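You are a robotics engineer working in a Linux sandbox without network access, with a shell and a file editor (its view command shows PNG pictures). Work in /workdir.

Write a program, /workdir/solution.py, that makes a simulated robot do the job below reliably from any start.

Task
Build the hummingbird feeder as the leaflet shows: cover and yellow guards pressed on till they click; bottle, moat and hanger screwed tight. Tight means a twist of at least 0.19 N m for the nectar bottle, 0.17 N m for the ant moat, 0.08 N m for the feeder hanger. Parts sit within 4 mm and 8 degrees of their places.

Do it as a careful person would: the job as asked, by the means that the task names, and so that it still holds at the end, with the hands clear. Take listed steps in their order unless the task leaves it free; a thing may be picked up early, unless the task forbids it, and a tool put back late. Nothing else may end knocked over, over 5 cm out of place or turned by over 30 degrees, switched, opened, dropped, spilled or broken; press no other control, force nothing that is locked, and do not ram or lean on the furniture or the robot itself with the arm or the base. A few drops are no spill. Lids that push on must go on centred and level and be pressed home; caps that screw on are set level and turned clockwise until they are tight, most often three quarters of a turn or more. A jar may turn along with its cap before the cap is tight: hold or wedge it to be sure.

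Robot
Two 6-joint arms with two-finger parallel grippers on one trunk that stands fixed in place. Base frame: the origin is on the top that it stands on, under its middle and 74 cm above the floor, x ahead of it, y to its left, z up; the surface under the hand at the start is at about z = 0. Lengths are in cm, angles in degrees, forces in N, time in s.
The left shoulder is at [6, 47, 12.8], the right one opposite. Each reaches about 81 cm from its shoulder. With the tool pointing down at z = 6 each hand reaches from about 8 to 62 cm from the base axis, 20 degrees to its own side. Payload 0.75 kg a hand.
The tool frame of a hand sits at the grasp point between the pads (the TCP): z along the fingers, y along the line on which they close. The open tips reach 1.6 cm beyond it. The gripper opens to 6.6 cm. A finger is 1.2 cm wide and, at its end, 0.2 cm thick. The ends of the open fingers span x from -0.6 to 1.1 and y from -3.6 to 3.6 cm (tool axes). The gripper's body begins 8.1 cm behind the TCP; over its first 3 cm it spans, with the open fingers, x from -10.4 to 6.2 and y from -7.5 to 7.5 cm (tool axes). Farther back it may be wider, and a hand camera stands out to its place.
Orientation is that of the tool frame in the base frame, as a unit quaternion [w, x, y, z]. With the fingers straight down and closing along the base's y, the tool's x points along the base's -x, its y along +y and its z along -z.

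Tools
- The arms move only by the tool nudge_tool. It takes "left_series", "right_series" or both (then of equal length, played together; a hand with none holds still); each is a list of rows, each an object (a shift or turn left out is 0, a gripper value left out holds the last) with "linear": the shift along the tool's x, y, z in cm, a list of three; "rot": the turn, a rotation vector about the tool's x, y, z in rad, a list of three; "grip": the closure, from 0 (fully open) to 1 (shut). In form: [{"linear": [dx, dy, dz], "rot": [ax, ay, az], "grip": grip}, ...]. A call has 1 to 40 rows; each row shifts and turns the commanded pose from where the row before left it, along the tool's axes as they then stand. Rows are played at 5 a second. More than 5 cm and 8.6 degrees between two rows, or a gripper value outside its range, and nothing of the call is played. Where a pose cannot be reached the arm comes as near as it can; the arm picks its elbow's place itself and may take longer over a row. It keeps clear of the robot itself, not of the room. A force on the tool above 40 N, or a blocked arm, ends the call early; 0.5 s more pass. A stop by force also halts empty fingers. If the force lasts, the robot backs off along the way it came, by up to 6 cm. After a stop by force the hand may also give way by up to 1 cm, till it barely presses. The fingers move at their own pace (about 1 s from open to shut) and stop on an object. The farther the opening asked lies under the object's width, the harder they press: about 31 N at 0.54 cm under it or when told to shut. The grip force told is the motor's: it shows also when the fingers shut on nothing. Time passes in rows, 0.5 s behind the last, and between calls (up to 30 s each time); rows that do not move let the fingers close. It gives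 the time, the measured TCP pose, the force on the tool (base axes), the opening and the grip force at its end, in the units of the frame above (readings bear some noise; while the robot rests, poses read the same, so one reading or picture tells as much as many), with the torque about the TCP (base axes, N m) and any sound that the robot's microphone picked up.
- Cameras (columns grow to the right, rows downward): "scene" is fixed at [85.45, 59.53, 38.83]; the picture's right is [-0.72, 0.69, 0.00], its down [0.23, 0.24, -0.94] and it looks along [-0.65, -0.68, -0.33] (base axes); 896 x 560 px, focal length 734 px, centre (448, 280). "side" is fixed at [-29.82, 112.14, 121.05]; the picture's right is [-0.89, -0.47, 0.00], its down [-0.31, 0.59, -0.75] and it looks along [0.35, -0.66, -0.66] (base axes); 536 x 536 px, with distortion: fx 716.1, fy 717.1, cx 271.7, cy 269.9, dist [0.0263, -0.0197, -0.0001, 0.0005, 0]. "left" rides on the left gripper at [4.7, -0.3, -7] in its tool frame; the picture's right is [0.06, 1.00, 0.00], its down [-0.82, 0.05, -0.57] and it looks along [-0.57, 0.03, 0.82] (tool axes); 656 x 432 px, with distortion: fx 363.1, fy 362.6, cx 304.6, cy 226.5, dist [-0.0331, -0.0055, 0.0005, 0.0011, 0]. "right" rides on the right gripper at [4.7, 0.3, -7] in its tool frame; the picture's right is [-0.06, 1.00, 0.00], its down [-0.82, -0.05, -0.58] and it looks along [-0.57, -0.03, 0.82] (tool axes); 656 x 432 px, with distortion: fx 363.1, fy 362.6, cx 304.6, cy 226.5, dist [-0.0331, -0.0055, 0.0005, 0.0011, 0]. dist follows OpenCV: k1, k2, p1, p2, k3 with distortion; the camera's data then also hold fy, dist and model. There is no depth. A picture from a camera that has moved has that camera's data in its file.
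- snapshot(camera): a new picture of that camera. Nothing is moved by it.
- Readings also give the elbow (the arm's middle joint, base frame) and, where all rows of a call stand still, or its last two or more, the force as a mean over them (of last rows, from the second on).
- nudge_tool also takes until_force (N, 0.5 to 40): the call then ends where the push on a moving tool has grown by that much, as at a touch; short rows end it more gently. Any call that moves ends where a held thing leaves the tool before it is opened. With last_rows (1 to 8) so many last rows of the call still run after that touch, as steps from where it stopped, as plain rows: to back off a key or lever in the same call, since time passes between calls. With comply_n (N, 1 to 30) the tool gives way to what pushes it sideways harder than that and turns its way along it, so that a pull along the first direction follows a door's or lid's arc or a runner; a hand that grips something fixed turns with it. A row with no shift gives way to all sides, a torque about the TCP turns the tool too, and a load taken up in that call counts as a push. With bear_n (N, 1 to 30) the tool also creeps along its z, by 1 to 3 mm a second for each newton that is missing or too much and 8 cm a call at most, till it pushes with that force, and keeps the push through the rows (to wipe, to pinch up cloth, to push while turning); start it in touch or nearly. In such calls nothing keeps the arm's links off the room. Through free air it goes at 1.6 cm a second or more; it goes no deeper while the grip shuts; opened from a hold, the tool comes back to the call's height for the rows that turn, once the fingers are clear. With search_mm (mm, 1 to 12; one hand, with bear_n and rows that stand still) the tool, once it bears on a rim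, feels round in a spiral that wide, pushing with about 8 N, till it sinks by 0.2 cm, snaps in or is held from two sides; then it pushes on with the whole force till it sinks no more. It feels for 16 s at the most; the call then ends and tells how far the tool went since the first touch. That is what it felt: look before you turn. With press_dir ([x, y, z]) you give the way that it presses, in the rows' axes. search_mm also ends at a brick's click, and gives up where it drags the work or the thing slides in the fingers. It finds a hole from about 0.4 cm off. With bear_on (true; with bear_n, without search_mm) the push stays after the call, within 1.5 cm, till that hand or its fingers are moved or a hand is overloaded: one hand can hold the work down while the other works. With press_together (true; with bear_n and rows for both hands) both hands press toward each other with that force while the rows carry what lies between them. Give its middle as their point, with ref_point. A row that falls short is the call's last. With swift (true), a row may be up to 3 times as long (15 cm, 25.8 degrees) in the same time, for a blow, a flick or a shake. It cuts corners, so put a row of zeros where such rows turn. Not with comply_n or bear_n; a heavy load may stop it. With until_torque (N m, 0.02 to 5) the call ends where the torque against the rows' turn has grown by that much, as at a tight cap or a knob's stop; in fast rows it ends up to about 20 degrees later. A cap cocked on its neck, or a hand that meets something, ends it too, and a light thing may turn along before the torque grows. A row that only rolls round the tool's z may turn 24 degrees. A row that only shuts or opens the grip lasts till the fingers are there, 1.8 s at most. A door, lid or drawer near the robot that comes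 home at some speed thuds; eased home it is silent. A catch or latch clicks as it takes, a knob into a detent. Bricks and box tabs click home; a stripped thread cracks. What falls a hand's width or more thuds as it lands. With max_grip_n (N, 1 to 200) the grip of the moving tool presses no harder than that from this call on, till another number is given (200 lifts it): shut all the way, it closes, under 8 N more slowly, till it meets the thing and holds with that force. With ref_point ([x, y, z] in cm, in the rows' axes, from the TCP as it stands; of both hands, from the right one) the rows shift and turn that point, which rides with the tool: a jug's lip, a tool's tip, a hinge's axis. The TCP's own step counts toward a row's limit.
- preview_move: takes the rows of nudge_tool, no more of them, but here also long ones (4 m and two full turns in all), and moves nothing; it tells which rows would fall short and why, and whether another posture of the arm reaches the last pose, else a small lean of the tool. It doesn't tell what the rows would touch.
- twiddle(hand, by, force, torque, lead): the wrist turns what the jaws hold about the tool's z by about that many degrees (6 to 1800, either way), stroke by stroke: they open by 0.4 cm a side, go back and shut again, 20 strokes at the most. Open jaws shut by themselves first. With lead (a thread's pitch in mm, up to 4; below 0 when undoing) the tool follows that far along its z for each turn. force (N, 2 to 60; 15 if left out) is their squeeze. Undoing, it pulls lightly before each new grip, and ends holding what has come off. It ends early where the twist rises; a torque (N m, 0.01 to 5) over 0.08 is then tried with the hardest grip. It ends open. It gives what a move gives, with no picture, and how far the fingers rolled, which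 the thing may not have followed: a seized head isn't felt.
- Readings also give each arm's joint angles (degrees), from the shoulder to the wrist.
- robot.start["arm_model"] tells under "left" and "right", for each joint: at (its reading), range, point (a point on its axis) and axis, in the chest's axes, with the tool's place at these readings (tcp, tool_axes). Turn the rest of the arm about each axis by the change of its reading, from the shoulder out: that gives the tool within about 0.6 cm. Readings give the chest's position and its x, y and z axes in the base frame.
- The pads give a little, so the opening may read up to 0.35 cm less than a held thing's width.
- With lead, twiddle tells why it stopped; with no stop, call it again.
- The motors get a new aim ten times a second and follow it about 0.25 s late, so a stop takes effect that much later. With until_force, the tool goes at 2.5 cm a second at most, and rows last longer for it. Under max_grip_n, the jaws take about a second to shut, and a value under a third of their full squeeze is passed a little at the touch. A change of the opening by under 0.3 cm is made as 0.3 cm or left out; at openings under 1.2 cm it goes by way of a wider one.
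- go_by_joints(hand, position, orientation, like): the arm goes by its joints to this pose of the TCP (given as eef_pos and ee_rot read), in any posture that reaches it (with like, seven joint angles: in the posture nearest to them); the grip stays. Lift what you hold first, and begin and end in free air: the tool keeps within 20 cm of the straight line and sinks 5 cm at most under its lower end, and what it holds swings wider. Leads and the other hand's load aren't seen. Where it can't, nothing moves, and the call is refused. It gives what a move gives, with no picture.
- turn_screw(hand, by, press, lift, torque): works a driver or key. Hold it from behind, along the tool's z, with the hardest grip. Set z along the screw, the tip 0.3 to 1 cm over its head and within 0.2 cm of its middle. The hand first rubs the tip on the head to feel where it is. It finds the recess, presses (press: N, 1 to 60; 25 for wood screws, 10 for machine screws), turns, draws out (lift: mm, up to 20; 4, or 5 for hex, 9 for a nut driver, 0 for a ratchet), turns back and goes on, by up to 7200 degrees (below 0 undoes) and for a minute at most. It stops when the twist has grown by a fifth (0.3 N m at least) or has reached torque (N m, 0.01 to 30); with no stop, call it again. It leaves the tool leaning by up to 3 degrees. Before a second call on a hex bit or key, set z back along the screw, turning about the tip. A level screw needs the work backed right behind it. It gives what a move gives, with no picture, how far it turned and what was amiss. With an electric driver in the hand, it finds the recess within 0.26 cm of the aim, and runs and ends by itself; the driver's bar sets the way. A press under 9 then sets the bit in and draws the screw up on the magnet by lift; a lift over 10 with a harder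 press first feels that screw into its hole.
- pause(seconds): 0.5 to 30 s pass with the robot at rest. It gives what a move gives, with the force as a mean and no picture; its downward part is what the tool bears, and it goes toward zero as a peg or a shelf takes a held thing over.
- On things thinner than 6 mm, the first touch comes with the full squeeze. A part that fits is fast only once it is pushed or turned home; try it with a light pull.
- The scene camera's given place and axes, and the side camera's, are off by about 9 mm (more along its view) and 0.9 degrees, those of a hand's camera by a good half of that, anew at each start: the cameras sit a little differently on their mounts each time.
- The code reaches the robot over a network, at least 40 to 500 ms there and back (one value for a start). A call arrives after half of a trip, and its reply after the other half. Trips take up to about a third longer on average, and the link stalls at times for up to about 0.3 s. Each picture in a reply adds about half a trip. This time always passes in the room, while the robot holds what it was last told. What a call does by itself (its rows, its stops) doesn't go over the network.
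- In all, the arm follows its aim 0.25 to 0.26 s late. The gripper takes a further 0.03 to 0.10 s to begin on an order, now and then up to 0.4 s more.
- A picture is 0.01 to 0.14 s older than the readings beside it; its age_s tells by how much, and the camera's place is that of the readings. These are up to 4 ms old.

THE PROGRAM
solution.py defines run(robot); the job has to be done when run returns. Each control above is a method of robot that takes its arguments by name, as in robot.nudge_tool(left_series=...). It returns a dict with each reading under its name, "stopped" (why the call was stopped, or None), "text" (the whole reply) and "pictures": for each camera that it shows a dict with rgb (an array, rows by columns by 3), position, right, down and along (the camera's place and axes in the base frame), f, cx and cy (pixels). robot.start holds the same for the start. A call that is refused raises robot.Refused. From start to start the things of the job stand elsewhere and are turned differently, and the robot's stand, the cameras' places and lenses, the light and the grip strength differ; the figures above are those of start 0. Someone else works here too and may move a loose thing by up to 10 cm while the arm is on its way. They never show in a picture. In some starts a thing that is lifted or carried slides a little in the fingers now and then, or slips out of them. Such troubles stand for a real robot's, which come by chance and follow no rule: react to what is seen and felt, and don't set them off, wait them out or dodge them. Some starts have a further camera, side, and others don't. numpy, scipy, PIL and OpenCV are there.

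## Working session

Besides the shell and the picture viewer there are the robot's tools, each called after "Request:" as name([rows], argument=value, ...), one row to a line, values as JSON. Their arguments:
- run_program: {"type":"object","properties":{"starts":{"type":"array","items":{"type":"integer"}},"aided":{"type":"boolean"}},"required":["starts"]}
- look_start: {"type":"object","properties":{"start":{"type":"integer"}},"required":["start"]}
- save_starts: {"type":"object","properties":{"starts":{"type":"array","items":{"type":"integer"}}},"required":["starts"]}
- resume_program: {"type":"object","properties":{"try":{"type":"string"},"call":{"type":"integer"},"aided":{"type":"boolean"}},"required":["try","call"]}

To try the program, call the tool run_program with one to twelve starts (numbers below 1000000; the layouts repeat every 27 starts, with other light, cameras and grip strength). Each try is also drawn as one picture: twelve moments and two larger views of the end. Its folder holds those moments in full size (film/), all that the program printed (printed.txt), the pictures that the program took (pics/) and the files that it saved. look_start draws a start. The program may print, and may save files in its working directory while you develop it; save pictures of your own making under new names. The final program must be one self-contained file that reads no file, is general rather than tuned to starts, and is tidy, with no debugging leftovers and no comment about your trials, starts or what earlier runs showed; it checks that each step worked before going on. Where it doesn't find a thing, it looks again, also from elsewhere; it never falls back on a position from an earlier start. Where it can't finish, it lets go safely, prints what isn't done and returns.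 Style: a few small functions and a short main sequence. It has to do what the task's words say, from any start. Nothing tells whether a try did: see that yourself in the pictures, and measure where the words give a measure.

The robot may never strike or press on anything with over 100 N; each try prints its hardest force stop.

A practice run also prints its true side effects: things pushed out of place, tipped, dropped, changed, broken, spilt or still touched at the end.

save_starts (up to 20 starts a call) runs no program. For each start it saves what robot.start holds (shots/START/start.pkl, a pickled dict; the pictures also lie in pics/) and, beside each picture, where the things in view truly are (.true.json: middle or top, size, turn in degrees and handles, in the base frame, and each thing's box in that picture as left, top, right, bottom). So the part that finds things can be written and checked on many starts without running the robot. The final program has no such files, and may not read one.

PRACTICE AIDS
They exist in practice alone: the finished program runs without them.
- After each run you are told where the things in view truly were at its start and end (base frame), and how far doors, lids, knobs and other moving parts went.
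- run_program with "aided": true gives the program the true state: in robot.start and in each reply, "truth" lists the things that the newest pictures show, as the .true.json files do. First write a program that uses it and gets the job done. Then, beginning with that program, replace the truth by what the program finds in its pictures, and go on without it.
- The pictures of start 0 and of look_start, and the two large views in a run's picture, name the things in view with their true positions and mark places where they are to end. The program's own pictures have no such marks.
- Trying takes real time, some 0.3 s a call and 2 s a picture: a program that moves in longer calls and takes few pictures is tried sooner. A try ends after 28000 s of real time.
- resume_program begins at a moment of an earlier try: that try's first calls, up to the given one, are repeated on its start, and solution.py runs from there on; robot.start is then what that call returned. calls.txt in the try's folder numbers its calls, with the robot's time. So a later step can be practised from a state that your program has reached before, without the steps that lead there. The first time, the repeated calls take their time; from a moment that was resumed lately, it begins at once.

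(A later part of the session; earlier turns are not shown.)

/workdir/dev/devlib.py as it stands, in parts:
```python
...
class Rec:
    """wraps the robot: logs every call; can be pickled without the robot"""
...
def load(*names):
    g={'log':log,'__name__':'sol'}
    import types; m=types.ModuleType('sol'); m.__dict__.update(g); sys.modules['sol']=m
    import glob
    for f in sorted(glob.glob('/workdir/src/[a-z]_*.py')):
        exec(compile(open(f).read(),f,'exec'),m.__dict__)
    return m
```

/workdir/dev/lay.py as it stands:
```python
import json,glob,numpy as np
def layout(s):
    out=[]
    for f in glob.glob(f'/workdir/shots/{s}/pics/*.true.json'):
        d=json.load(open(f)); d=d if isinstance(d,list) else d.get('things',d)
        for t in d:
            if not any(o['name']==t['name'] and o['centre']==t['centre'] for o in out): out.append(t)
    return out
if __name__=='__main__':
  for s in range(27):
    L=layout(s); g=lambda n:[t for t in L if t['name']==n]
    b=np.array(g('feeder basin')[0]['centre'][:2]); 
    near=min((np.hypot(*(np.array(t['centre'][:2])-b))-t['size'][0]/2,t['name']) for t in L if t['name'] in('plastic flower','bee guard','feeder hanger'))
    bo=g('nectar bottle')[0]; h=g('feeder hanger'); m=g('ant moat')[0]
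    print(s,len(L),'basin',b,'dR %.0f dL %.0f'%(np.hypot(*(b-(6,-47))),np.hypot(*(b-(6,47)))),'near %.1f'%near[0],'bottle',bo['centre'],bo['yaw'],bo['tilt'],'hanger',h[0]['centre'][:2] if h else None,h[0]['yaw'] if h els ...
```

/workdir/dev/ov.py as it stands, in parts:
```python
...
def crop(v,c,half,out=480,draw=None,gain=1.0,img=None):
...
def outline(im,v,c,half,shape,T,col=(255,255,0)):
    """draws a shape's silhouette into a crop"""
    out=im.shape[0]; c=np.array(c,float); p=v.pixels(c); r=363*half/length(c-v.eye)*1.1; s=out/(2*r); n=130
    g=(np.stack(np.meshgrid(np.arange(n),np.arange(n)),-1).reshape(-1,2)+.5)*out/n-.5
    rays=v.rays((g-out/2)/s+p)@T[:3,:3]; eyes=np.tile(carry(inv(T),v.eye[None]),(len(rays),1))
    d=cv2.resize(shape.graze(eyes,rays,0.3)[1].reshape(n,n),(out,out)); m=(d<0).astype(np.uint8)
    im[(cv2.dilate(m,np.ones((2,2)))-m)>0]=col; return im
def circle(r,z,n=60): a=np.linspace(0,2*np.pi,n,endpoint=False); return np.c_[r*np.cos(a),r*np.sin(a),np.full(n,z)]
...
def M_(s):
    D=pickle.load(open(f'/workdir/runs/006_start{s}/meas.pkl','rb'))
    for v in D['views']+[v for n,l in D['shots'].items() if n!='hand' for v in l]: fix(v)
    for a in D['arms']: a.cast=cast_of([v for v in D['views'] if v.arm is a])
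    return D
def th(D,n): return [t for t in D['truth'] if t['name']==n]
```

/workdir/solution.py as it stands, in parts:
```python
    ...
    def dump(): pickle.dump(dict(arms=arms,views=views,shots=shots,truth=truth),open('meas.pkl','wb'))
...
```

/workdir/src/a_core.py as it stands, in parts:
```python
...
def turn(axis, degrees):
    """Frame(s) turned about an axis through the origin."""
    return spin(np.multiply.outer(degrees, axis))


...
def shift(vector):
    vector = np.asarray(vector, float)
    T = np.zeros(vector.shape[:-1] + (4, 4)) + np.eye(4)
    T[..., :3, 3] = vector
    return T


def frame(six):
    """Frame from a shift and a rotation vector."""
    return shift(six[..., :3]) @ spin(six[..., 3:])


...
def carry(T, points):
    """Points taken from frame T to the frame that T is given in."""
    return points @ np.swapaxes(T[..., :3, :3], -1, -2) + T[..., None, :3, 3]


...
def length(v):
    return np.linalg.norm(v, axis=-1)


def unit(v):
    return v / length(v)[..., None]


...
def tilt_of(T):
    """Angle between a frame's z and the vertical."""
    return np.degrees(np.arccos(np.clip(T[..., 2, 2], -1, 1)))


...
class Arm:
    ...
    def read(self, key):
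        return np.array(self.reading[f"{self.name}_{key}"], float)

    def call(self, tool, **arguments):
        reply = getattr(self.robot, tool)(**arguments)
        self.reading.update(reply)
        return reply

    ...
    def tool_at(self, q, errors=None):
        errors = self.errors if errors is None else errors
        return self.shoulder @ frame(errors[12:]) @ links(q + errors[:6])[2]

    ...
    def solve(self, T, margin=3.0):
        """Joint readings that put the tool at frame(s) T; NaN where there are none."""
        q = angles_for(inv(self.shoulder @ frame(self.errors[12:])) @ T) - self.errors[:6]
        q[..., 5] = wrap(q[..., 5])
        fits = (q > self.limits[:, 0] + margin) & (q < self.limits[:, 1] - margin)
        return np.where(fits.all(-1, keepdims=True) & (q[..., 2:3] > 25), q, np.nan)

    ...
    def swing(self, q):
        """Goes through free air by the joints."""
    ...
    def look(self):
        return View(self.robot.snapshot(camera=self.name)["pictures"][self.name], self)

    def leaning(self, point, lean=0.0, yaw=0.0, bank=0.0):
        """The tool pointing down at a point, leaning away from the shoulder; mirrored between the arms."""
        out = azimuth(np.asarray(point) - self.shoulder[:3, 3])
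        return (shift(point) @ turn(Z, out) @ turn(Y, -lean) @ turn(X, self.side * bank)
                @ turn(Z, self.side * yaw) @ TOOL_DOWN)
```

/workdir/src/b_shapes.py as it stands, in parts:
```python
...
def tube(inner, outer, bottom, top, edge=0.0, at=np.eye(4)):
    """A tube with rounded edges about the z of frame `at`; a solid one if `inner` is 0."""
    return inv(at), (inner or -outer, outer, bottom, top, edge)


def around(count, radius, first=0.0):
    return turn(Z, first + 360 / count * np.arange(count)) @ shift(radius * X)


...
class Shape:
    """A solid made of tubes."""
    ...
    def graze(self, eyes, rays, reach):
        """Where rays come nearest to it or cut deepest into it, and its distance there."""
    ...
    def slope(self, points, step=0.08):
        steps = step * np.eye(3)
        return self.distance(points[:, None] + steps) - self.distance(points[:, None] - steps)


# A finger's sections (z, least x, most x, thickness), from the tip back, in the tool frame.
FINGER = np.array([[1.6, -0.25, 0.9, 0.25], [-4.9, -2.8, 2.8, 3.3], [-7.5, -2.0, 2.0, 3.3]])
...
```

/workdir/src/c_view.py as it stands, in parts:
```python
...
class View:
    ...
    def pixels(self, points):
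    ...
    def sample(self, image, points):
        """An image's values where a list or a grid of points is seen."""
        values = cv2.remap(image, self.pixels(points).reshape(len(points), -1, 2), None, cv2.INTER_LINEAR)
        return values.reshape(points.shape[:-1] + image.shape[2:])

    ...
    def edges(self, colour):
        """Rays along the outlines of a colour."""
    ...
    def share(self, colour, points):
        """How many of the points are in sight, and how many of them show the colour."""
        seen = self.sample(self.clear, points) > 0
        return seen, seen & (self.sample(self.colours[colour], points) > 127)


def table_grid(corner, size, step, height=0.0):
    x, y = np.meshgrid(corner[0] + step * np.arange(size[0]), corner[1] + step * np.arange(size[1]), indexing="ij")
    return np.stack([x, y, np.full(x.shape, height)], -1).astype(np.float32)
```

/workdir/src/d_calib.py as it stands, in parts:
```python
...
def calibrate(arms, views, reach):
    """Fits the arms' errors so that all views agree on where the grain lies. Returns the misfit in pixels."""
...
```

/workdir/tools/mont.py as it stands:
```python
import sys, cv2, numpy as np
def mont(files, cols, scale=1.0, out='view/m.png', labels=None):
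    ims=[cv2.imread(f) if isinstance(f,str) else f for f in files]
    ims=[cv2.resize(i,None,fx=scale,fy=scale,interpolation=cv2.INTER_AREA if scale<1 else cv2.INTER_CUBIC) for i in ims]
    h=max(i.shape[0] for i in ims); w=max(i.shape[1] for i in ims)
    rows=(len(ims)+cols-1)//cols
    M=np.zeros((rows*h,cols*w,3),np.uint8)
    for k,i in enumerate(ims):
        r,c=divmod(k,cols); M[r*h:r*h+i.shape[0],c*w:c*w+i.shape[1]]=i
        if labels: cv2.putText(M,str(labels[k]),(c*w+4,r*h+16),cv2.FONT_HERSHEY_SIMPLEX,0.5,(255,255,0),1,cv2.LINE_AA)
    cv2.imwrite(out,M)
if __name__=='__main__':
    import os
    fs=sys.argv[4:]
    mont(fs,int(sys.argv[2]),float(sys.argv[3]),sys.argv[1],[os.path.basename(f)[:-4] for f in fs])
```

View /workdir/view/m.png

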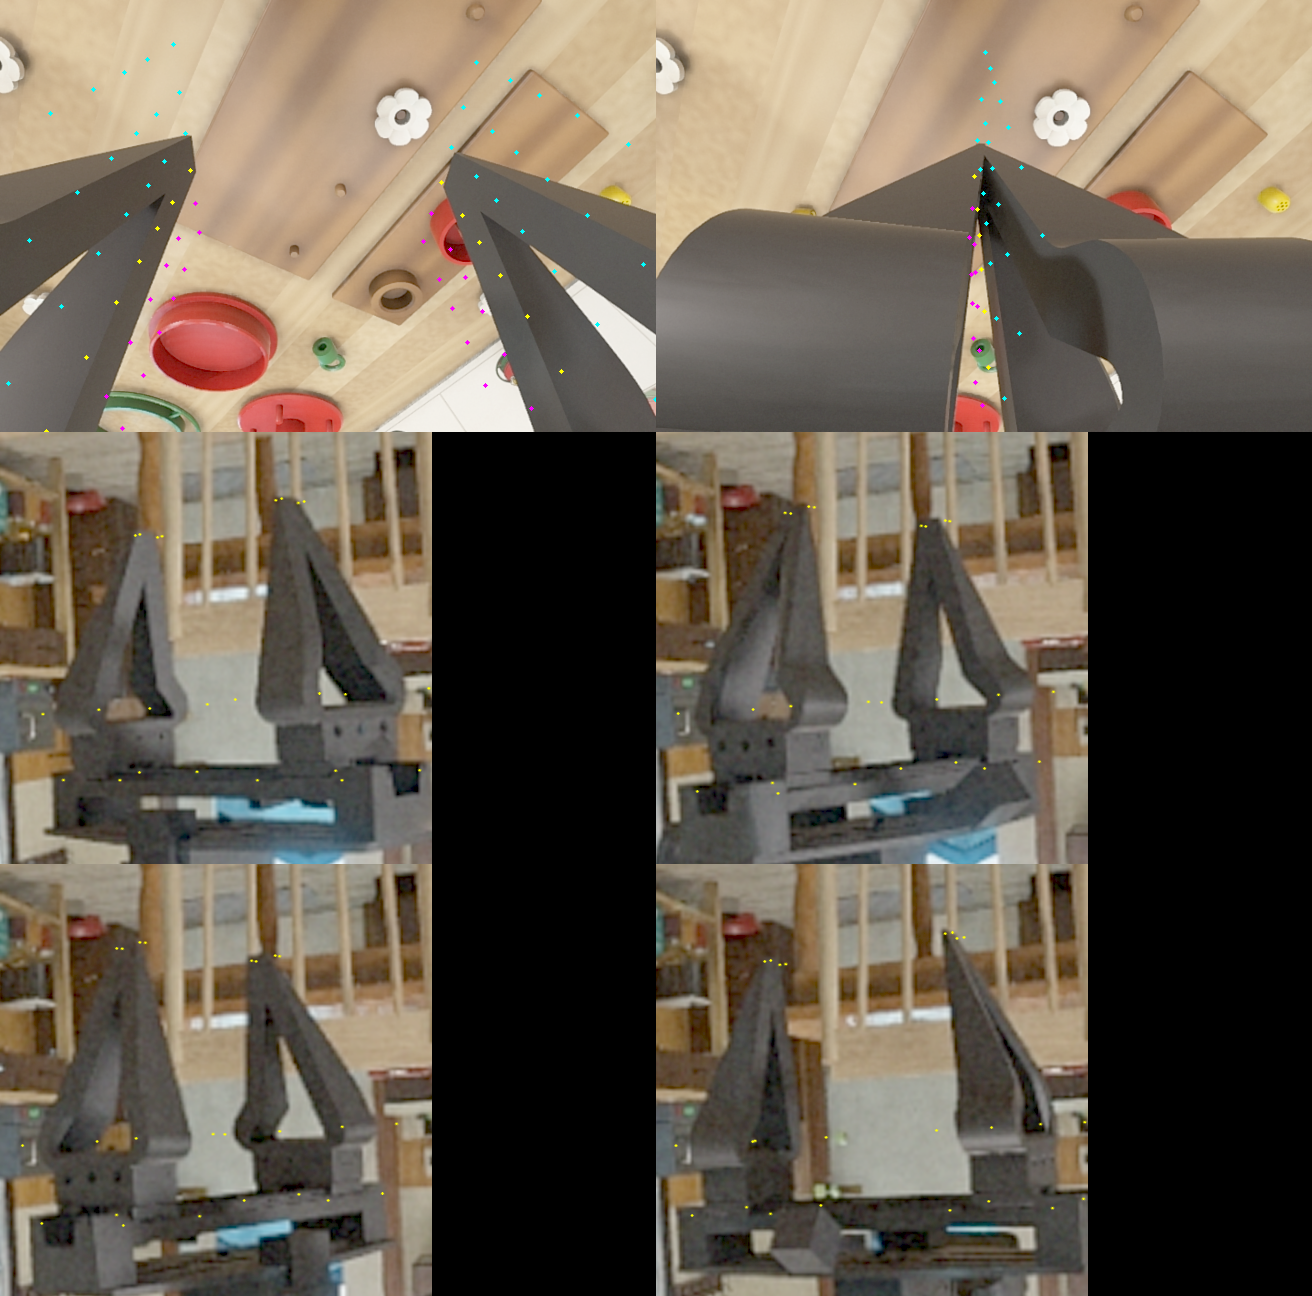

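```bash
cd /workdir; python3 - <<'E'
s=open('src/b_shapes.py').read()
s=s[:s.index("# A finger's sections")]+'''# A finger's sections in the tool frame, from the tip back: z, least and most x, least and most y beyond the gap.
FINGER = np.array([[1.6, -0.2, 0.9, 0.0, 0.25], [-4.9, -2.0, 2.9, 0.5, 3.3], [-7.5, -1.5, 2.7, 0.6, 3.3]])


def finger_corners(gap, side):
    return np.array([(x, side * (gap / 2 + y), row[0]) for row in FINGER for x in row[1:3] for y in row[3:]])
'''
open('src/b_shapes.py','w').write(s)
E
cat > src/f_fit.py <<'E'
# ---------------------------------------------------------------- fitting shapes to pictures

def rays_near(views, colour, middle, radius, most=160):
    """Eyes, rays and weights of a colour's outlines that pass through a ball."""
    found = [np.zeros((0, 7))]
    for view in views:
        rays, way = view.edges(colour), middle - view.eye
        rays = rays[(length(np.cross(rays, way)) < radius) & (rays @ way > 0)]
        some = rays[::len(rays) // most + 1]
        weight = min(len(rays), 2 * most) / max(len(some), 1) / (1 + (length(way) / 25) ** 2)
        found.append(np.c_[np.tile(view.eye, (len(some), 1)), some, np.full(len(some), weight)])
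    return np.split(np.vstack(found), [3, 6], axis=1)


def fit(looks, views, guess, spread, reach=0.6, pivot=None, most=160):
    """The pose near `guess` at which shapes fit the outlines of their colours, and how much outline fits.

    `spread` is how far the guess may be off, as a shift and a turn of the frame `pivot`.
    """
    whole = next(iter(looks.values()))
    middle = carry(guess, whole.middle[None])[0]
    pivot = shift(middle) if pivot is None else pivot
    bundles = [(shape, *rays_near(views, colour, middle, whole.radius + reach, most)) for colour, shape in looks.items()]
    x, stiffness = np.zeros(6), np.diag(1.0 / np.square(spread))
    for width in np.geomspace(reach, 0.16, int(5 + 4 * reach)).tolist() + [0.16] * 2:
        moved = pivot @ frame(x)
        T = moved @ inv(pivot) @ guess
        H, pull, support = stiffness.copy(), -stiffness @ x, 0.0
        for shape, eyes, rays, weights in bundles:
            own_rays = rays @ T[:3, :3]
            points, off = shape.graze(carry(inv(T), eyes), own_rays, width)
            normal = shape.slope(points)
            normal = unit(normal - own_rays * (normal * own_rays).sum(1, keepdims=True) + 1e-9) @ T[:3, :3].T
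            J = np.c_[normal @ pivot[:3, :3], np.radians(np.cross(carry(T, points) - moved[:3, 3], normal) @ pivot[:3, :3])]
            w = weights[:, 0] * np.maximum(1 - (off / width) ** 2, 0) ** 2
            H, pull, support = H + 40 * (J.T * w) @ J, pull + 40 * J.T @ (w * off), support + w.sum()
        x = x + np.linalg.solve(H, pull)
    return pivot @ frame(x) @ inv(pivot) @ guess, support
E
cd dev; cat > dims.py <<'E'
from ov import *
from scipy.optimize import least_squares
def flower(p): return {'white':Shape(tube(.45,p[0],0,1.0),*[tube(0,p[2],p[3],p[4],.05,at) for at in around(6,p[1])])}
def guard(p): return {'yellow':Shape(tube(0,p[0],0,p[1]),tube(0,p[0],.3,p[2],.5))}
def basin(p): return {'red':Shape(tube(0,p[0],0,p[1],.05),tube(5.4,p[2],0,p[3],.1))}
def cover(p): return {'red':Shape(tube(0,p[0],p[1],p[2],.15),tube(0,5.3,0,1),tube(1.28,1.9,1,3),*[tube(0,.4,1,3.2,.3,at) for at in around(4,p[3],45)])}
def ring(p): return {'green':Shape(tube(p[0],p[1],0,p[2],.05),tube(p[3],p[4],p[5],p[6],.27),*[tube(0,p[7],-1,1,0,at@shift(.75*Z)@turn(Y,90)) for at in around(4,7.2)])}
def moat(p): return {'red':Shape(tube(0,p[0],0,p[1],.05),tube(0,.4,2,p[2],.1))}
def hanger(p): return {'green':Shape(tube(0,p[0],0,p[1],.05),tube(p[2],p[3],-p[4],p[4],.2,shift(p[5]*Z)@turn(X,90)))}
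def bottle(p): return {'milky':Shape(tube(0,p[0],p[1],p[2],p[3]),tube(0,p[4],0,4,.1)),'stripe':Shape(*[tube(p[0]-.07,p[0]+.09,z-.08,z+.08,.08) for z in p[5]+p[6]*np.arange(4)]),'red':Shape(tube(0,.4,p[7],p[8],.1))}
K=dict(flower=(flower,[.85,1.1,.6,.9,1.5],'plastic flower',1.5),guard=(guard,[.8,1.2,1.6],'bee guard',1.6),basin=(basin,[6.5,.6,5.7,3],'feeder basin',3),cover=(cover,[6.8,.7,1.2,5],'feeder cover',3.2),
 ring=(ring,[5.8,6.35,1.5,8,8.6,.45,1.05,.2],'perch ring',1.5),moat=(moat,[2.55,2.8,4.05],'ant moat',4),hanger=(hanger,[1.1,1.7,.9,1.4,.25,3],'feeder hanger',4.4),bottle=(bottle,[2.7,2.8,12.2,1.5,1.2,5,1.6,12.3,13.4],'nectar bottle',13.4))
def dims(s,n,vs=None):
    f,p,tn,h=K[n]; D=DD[s]; vs=D['shots']['guard2' if (s,n)==(6,'guard') else n] if not (s,n)==(14,'guard') else D['shots']['guard2']
    t=min(th(D,tn),key=lambda t:length(vs[0].pixels(np.array(t['centre']))-(304,170))); c=np.array(t['centre'])
    vs=vs+[v for v in D['views'] if v.share('red',c[None])[0][0] and length(v.eye-c)<32]
    best=[]
    for yaw in (range(0,360,30) if t['tilt']>45 else range(0,90,15)):
      for roll in ((0,) if n!='hanger' else (0,)):
        G=shift(c)@turn(Z,yaw)@turn(Y,t['tilt'])@shift(-h/2*Z)
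        best.append(fit(f(p),vs,G,[1,1,.05 if t['tilt']<45 else .2,1,1,30] if t['tilt']<45 else [1,1,1,20,20,30],1.0,most=60))
    T,sup=max(best,key=lambda b:b[1]); p=np.array(p,float); p0=p.copy()
    z0=T[2,3]
    for it in range(3):
        B=[]
        for col,sh in f(p).items():
            e,r,w=rays_near(vs,col,c,h/2+9); d=sh.graze(carry(inv(T),e),r@T[:3,:3],.3)[1]; k=np.abs(d)<(.3 if it==0 else .2); B.append((col,e[k],r[k]))
        def res(x):
            U=T@frame(x[:6]); L=f(x[6:])
            return np.r_[np.concatenate([L[col].graze(carry(inv(U),e),r@U[:3,:3],.3)[1] for col,e,r in B]),(x[6:]-p0)*.1,x[:6]*[.01,.01,1,.01,.01,.001]]
        def jac(x): 
            h=np.r_[[.02]*3,[.5]*3,[.02]*len(p)]; return np.stack([(res(x+h[i]*np.eye(len(x))[i])-res(x-h[i]*np.eye(len(x))[i]))/(2*h[i]) for i in range(len(x))],1)
        o=least_squares(res,np.r_[np.zeros(6),p],jac,loss='soft_l1',f_scale=.04,max_nfev=6); T=T@frame(o.x[:6]); p=o.x[6:]
    print(s,n,len(vs),'p',p,'rms %.3f'%np.median(np.abs(o.fun)),'pos',T[:3,3],'tilt %.1f'%tilt_of(T),'mid-truth',carry(T,h/2*Z[None])[0]-c,flush=True)
    ims=[]
    for v in vs[:5:2]:
        half=max(next(iter(f(p).values())).radius,2); im=crop(v,c,half,300)
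        for sh in f(p).values(): outline(im,v,c,half,sh,T)
        ims.append(im)
    return ims,T
if __name__=='__main__':
    DD={s:M_(s) for s in (14,6)}; ims=[]; P={}
    for n in sys.argv[1:] or K:
        for s in (14,6): a,P[s,n]=dims(s,n); ims+=a
    pickle.dump(P,open('P.pkl','wb'))
    mont(ims,6,1,'/workdir/view/m.png')
E
rm -f ../view/m.png; time python3 dims.py | cut -c1-230
```

```text
14 flower 10 p [0.48 1.09 0.67 1.75 2.07] rms 0.033 pos [30.48 14.52  0.15] tilt 2.1 mid-truth [-0.04  0.22 -0.6 ]
6 flower 9 p [0.44 1.08 0.94 1.34 1.36] rms 0.003 pos [21.91 21.25  0.77] tilt 0.8 mid-truth [-0.59  0.04  0.02]
14 guard 7 p [0.74 1.14 1.39] rms 0.020 pos [16.3  19.87  0.07] tilt 1.8 mid-truth [-0.12  0.05  0.07]
6 guard 8 p [0.75 1.32 1.66] rms 0.018 pos [22.27 10.22  0.71] tilt 0.5 mid-truth [-0.52  0.12  0.01]
14 basin 10 p [6.5  0.37 5.68 2.74] rms 0.019 pos [ 29.65 -13.3    0.28] tilt 0.4 mid-truth [0.14 0.2  0.28]
6 basin 10 p [6.47 0.62 5.7  2.78] rms 0.014 pos [26.73 -2.33  0.21] tilt 0.5 mid-truth [-0.58  0.06  0.21]
14 cover 5 p [6.78 0.34 0.92 5.02] rms 0.017 pos [ 44.74 -23.64   0.13] tilt 0.3 mid-truth [0.24 0.36 0.13]
6 cover 5 p [6.77 0.29 0.93 5.03] rms 0.017 pos [ 43.86 -14.01   0.17] tilt 0.3 mid-truth [-0.64  0.    0.17]
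14 ring 7 p [5.87 6.33 1.49 7.98 8.58 0.44 0.92 0.27] rms 0.023 pos [ 28.08 -35.81   0.09] tilt 0.3 mid-truth [0.38 0.19 0.04]
6 ring 10 p [6.1  6.12 2.53 8.   8.58 0.6  1.02 0.09] rms 0.013 pos [ 28.45 -27.31  -0.03] tilt 0.1 mid-truth [-0.65  0.08 -0.08]
14 moat 7 p [2.63 2.5  3.84] rms 0.020 pos [40.1  10.75  0.85] tilt 0.4 mid-truth [-0.1   0.24  0.15]
6 moat 8 p [2.6  2.55 3.88] rms 0.022 pos [41.78 19.74  0.84] tilt 0.9 mid-truth [-0.45  0.03  0.14]
14 hanger 7 p [1.04 1.64 1.14 1.15 1.83 3.07] rms 0.006 pos [39.29 -7.94  1.13] tilt 89.8 mid-truth [0.18 0.27 0.04]
6 hanger 8 p [1.01 1.71 1.21 1.22 1.44 3.26] rms 0.004 pos [23.73 43.07  1.18] tilt 90.9 mid-truth [-0.42  0.19  0.04]
14 bottle 8 p [ 2.66  2.66 11.96  1.74  1.23  5.09  1.56 12.21 13.35] rms 0.028 pos [35.71 39.6   2.76] tilt 89.9 mid-truth [-0.3   0.18  0.08]
6 bottle 5 p [ 2.71  2.41 12.48  2.31  1.14  5.05  1.57 12.2  13.42] rms 0.023 pos [44.49  9.    0.74] tilt 0.3 mid-truth [-0.53  0.03  0.04]
real	0m23.849s
user	0m27.663s
sys	0m0.973s
```

View /workdir/view/m.png

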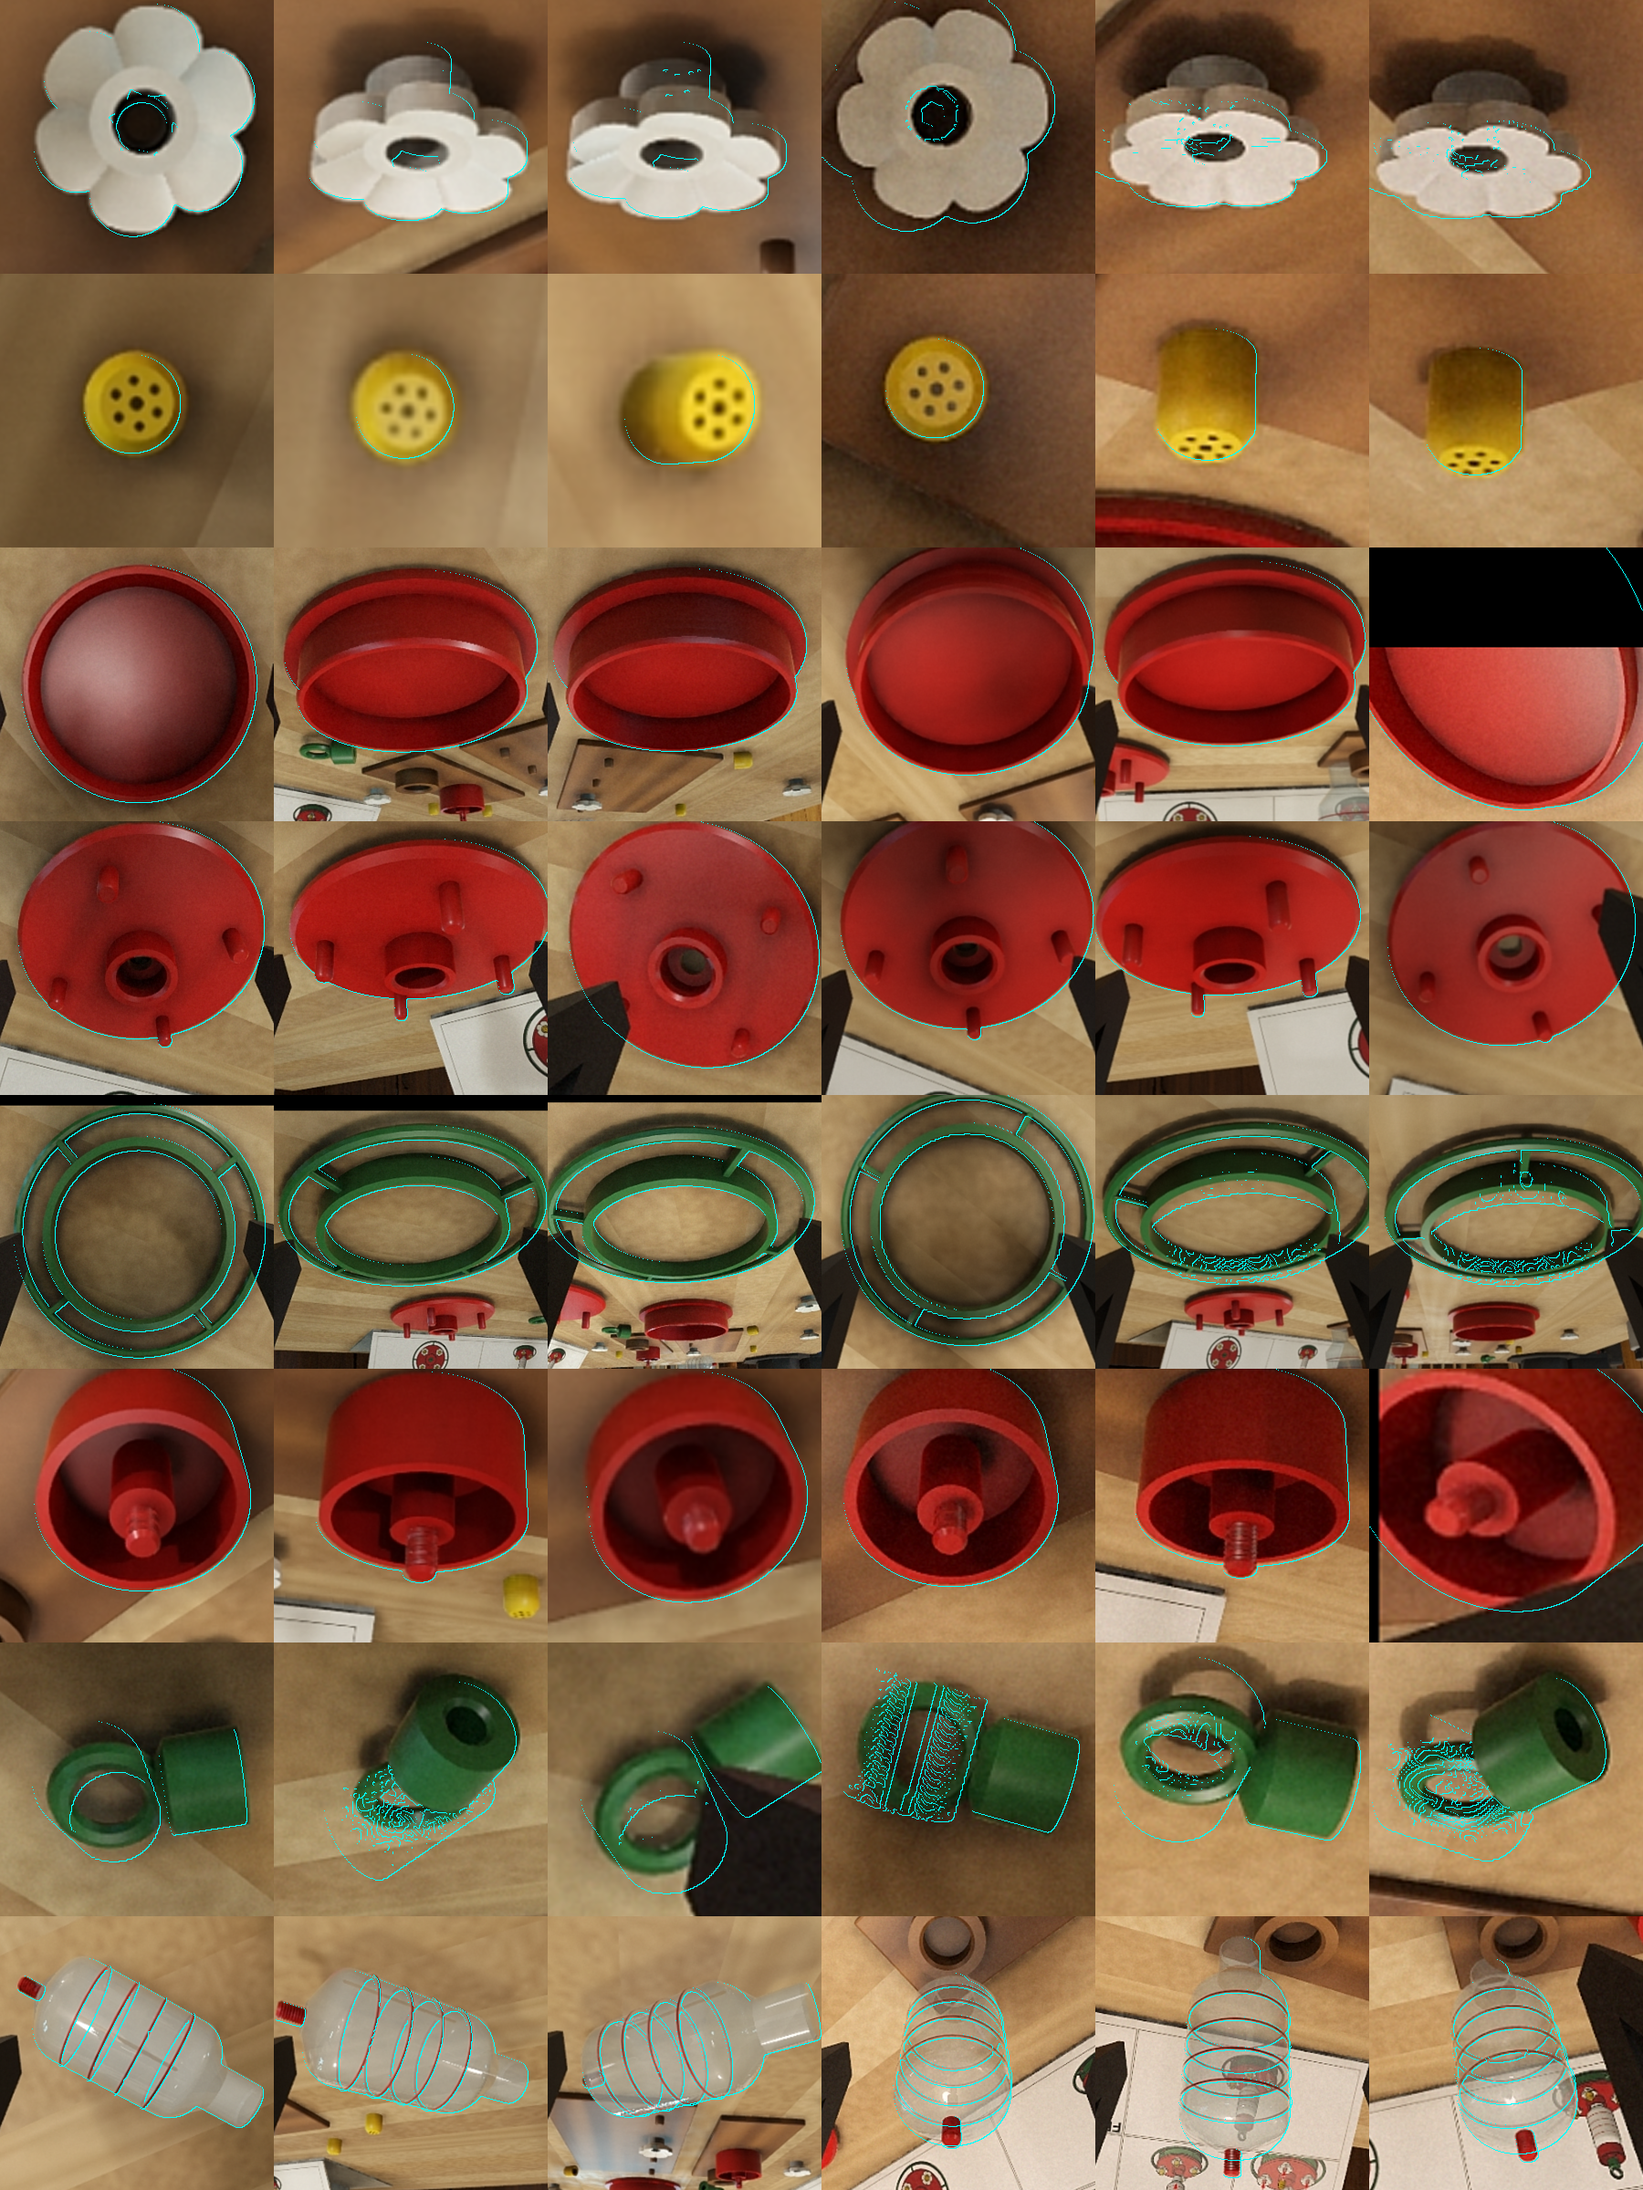

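```bash
cd /workdir; cat > src/e_tour.py <<'E'
# ---------------------------------------------------------------- looking round

# Where the left hand looks from, and the right one in mirror image: x, y, z, lean, yaw, bank.
TOUR = [(25, 41, 19, -28, -25, 0), (39, 37, 19, -8, 10, 0), (39, 20, 19, -5, 20, 0), (32, 8, 19, 5, 35, 0),
        (24, 4, 19, 10, -70, 0), (15, 19, 20, -15, -15, 0), (23, 24, 19, -22, 15, 15), (27, 16, 19, 0, 110, -20),
        (33, 8, 19, 35, 160, 0), (28, 22, 19, 10, -130, 15), (27, 30, 19, -5, -60, -20)]
PARK = (24, 46, 24)


def park(arm):
    arm.swing(arm.solve(arm.leaning(np.multiply(PARK, (1, arm.side, 1)))))


def look_round(arms):
    views = []
    park(arms[1])
    for arm in arms:
        for x, y, z, *angles in TOUR:
            arm.swing(arm.solve(arm.leaning((x, arm.side * y, z), *angles)))
            arm.call("pause", seconds=0.5)
            views.append(arm.look())
        park(arm)
    return views
E
cd dev; cat > a.py <<'E'
from ov import *
D=M_(14); g=table_grid((-5,-55),(140,220),.5,1.0); n=0; n2=0
for v in D['views']: 
    k=(v.sample(v.clear,g)>0); n=n+(k&(length(g-v.eye)<45)); n2=n2+k
ims=[]
for m in (n,n2):
    im=cv2.applyColorMap(np.clip(m*40,0,255).astype(np.uint8),cv2.COLORMAP_TURBO); im=cv2.resize(im,None,fx=4,fy=4,interpolation=cv2.INTER_NEAREST)
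    import lay
    for s in range(27):
        for t in lay.layout(s):
            if 'board' not in t['name']: cv2.circle(im,(int((t['centre'][1]+55)*8),int((t['centre'][0]+5)*8)),2,(255,255,255),-1)
    ims.append(im)
mont(ims,2,1,'/workdir/view/m.png')
E
rm -f ../view/m.png; python3 a.py; df -h /workdir | tail -1; du -sh ../runs/006_start6
```

```text
/dev/vda        252G  2.1G   80G   3% /
106M	../runs/006_start6
```

View /workdir/view/m.png

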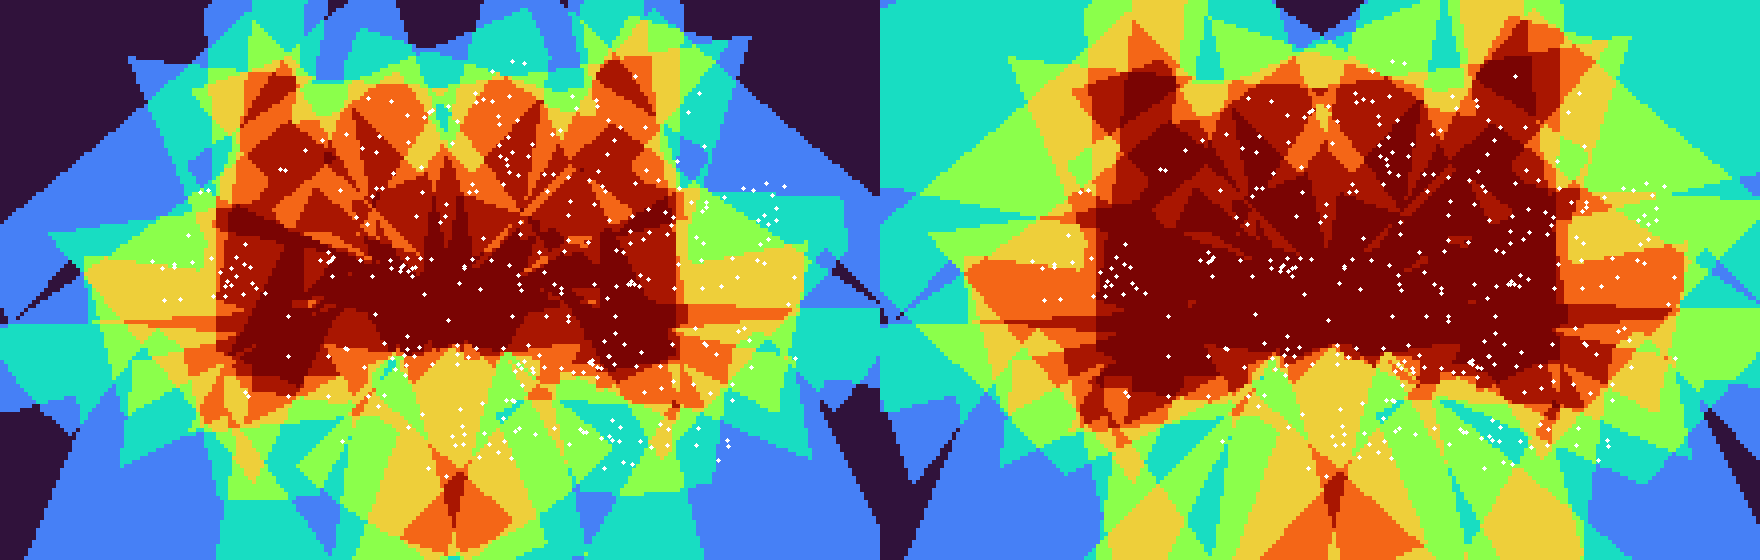

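```bash
cd /workdir; python3 - <<'E'
s=open('src/e_tour.py').read()
i=s.index('TOUR = '); j=s.index('PARK =')
s=s[:i]+'''TOUR = [(25, 41, 19, -28, -25, 0), (39, 37, 19, -8, 10, 0), (39, 20, 19, -5, 20, 0), (32, 8, 19, 5, 35, 0),
        (24, 4, 19, 10, -70, 0), (15, 19, 20, -15, -15, 0), (23, 24, 19, -22, 15, 15), (27, 16, 19, 0, 110, -20),
        (33, 8, 19, 35, 160, 0), (37, 34, 19, 10, 165, 0), (28, 22, 19, 10, -130, 15), (27, 30, 19, -5, -60, -20),
        (27, 36, 20, -10, 35, 0)]
'''+s[j:]
open('src/e_tour.py','w').write(s)
E
cd dev; cat > a.py <<'E'
from ov import *
import copy
D=M_(14); g=table_grid((-5,-55),(140,220),.5,1.0); n=0
for arm,v0 in zip(D['arms'],(D['views'][0],D['views'][11])):
  mount=inv(arm.tool_at(v0.q))@v0.T; v0.clear
  for x,y,z,*an in TOUR:
    T=arm.leaning((x,arm.side*y,z),*an); v=copy.copy(v0); v.T=T@mount; v.eye=v.T[:3,3]
    if arm.side>0: print(arm.solve(T))
    k=(v.sample(v.clear,g)>0); n=n+(k&(length(g-v.eye)<45))
im=cv2.applyColorMap(np.clip(n*40,0,255).astype(np.uint8),cv2.COLORMAP_TURBO); im=cv2.resize(im,None,fx=4,fy=4,interpolation=cv2.INTER_NEAREST)
import lay
for s in range(27):
    for t in lay.layout(s):
        if 'board' not in t['name']: cv2.circle(im,(int((t['centre'][1]+55)*8),int((t['centre'][0]+5)*8)),2,(255,255,255),-1)
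mont([im],1,1,'/workdir/view/m.png')
E
rm -f ../view/m.png; python3 a.py
cat > ../solution.py <<'E'
import sys; sys.path.insert(0,'/workdir/dev')
import devlib, pickle, time, numpy as np
from devlib import log
S=devlib.load()
from sol import *
def run(robot):
    robot=devlib.Rec(robot); truth=robot.start.get('truth'); reading=dict(robot.start)
    arms=[Arm(robot,n,reading) for n in ('left','right')]
    views=look_round(arms)
    print(calibrate(arms,views,5.0),calibrate(arms,views,0.8),robot.n)
    reading.pop('pictures',None)
    pickle.dump(dict(arms=arms,views=views,truth=truth,end=robot.truth),open('tour.pkl','wb'))
E
```

```text
[-17.85 -11.18 114.14   0.07 103.9   26.77]
[-17.2    2.81  94.19  -0.    89.86  -8.27]
[-39.73  16.63  75.11   0.06  92.15 -18.36]
[-56.81  18.2   72.81   0.11  82.9  -33.42]
[-67.82  14.14  79.27   0.14  75.54  71.53]
[-72.76  -2.3   99.48   0.11  96.78  16.48]
[-62.28   1.4   99.68  12.17 101.4  -18.66]
[-45.99   4.54  93.99 -19.66  84.41 -95.68]
[ -55.79    1.58  102.44    0.13   39.9  -158.45]
[ -23.09  -10.4   109.39   -0.03   69.87 -163.25]
[-58.98  -9.74 110.07  17.38  72.1  116.25]
[-25.92 -11.34 112.24 -18.25  87.74  76.31]
[-28.   -16.27 113.12   0.04  92.02 -33.27]
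```

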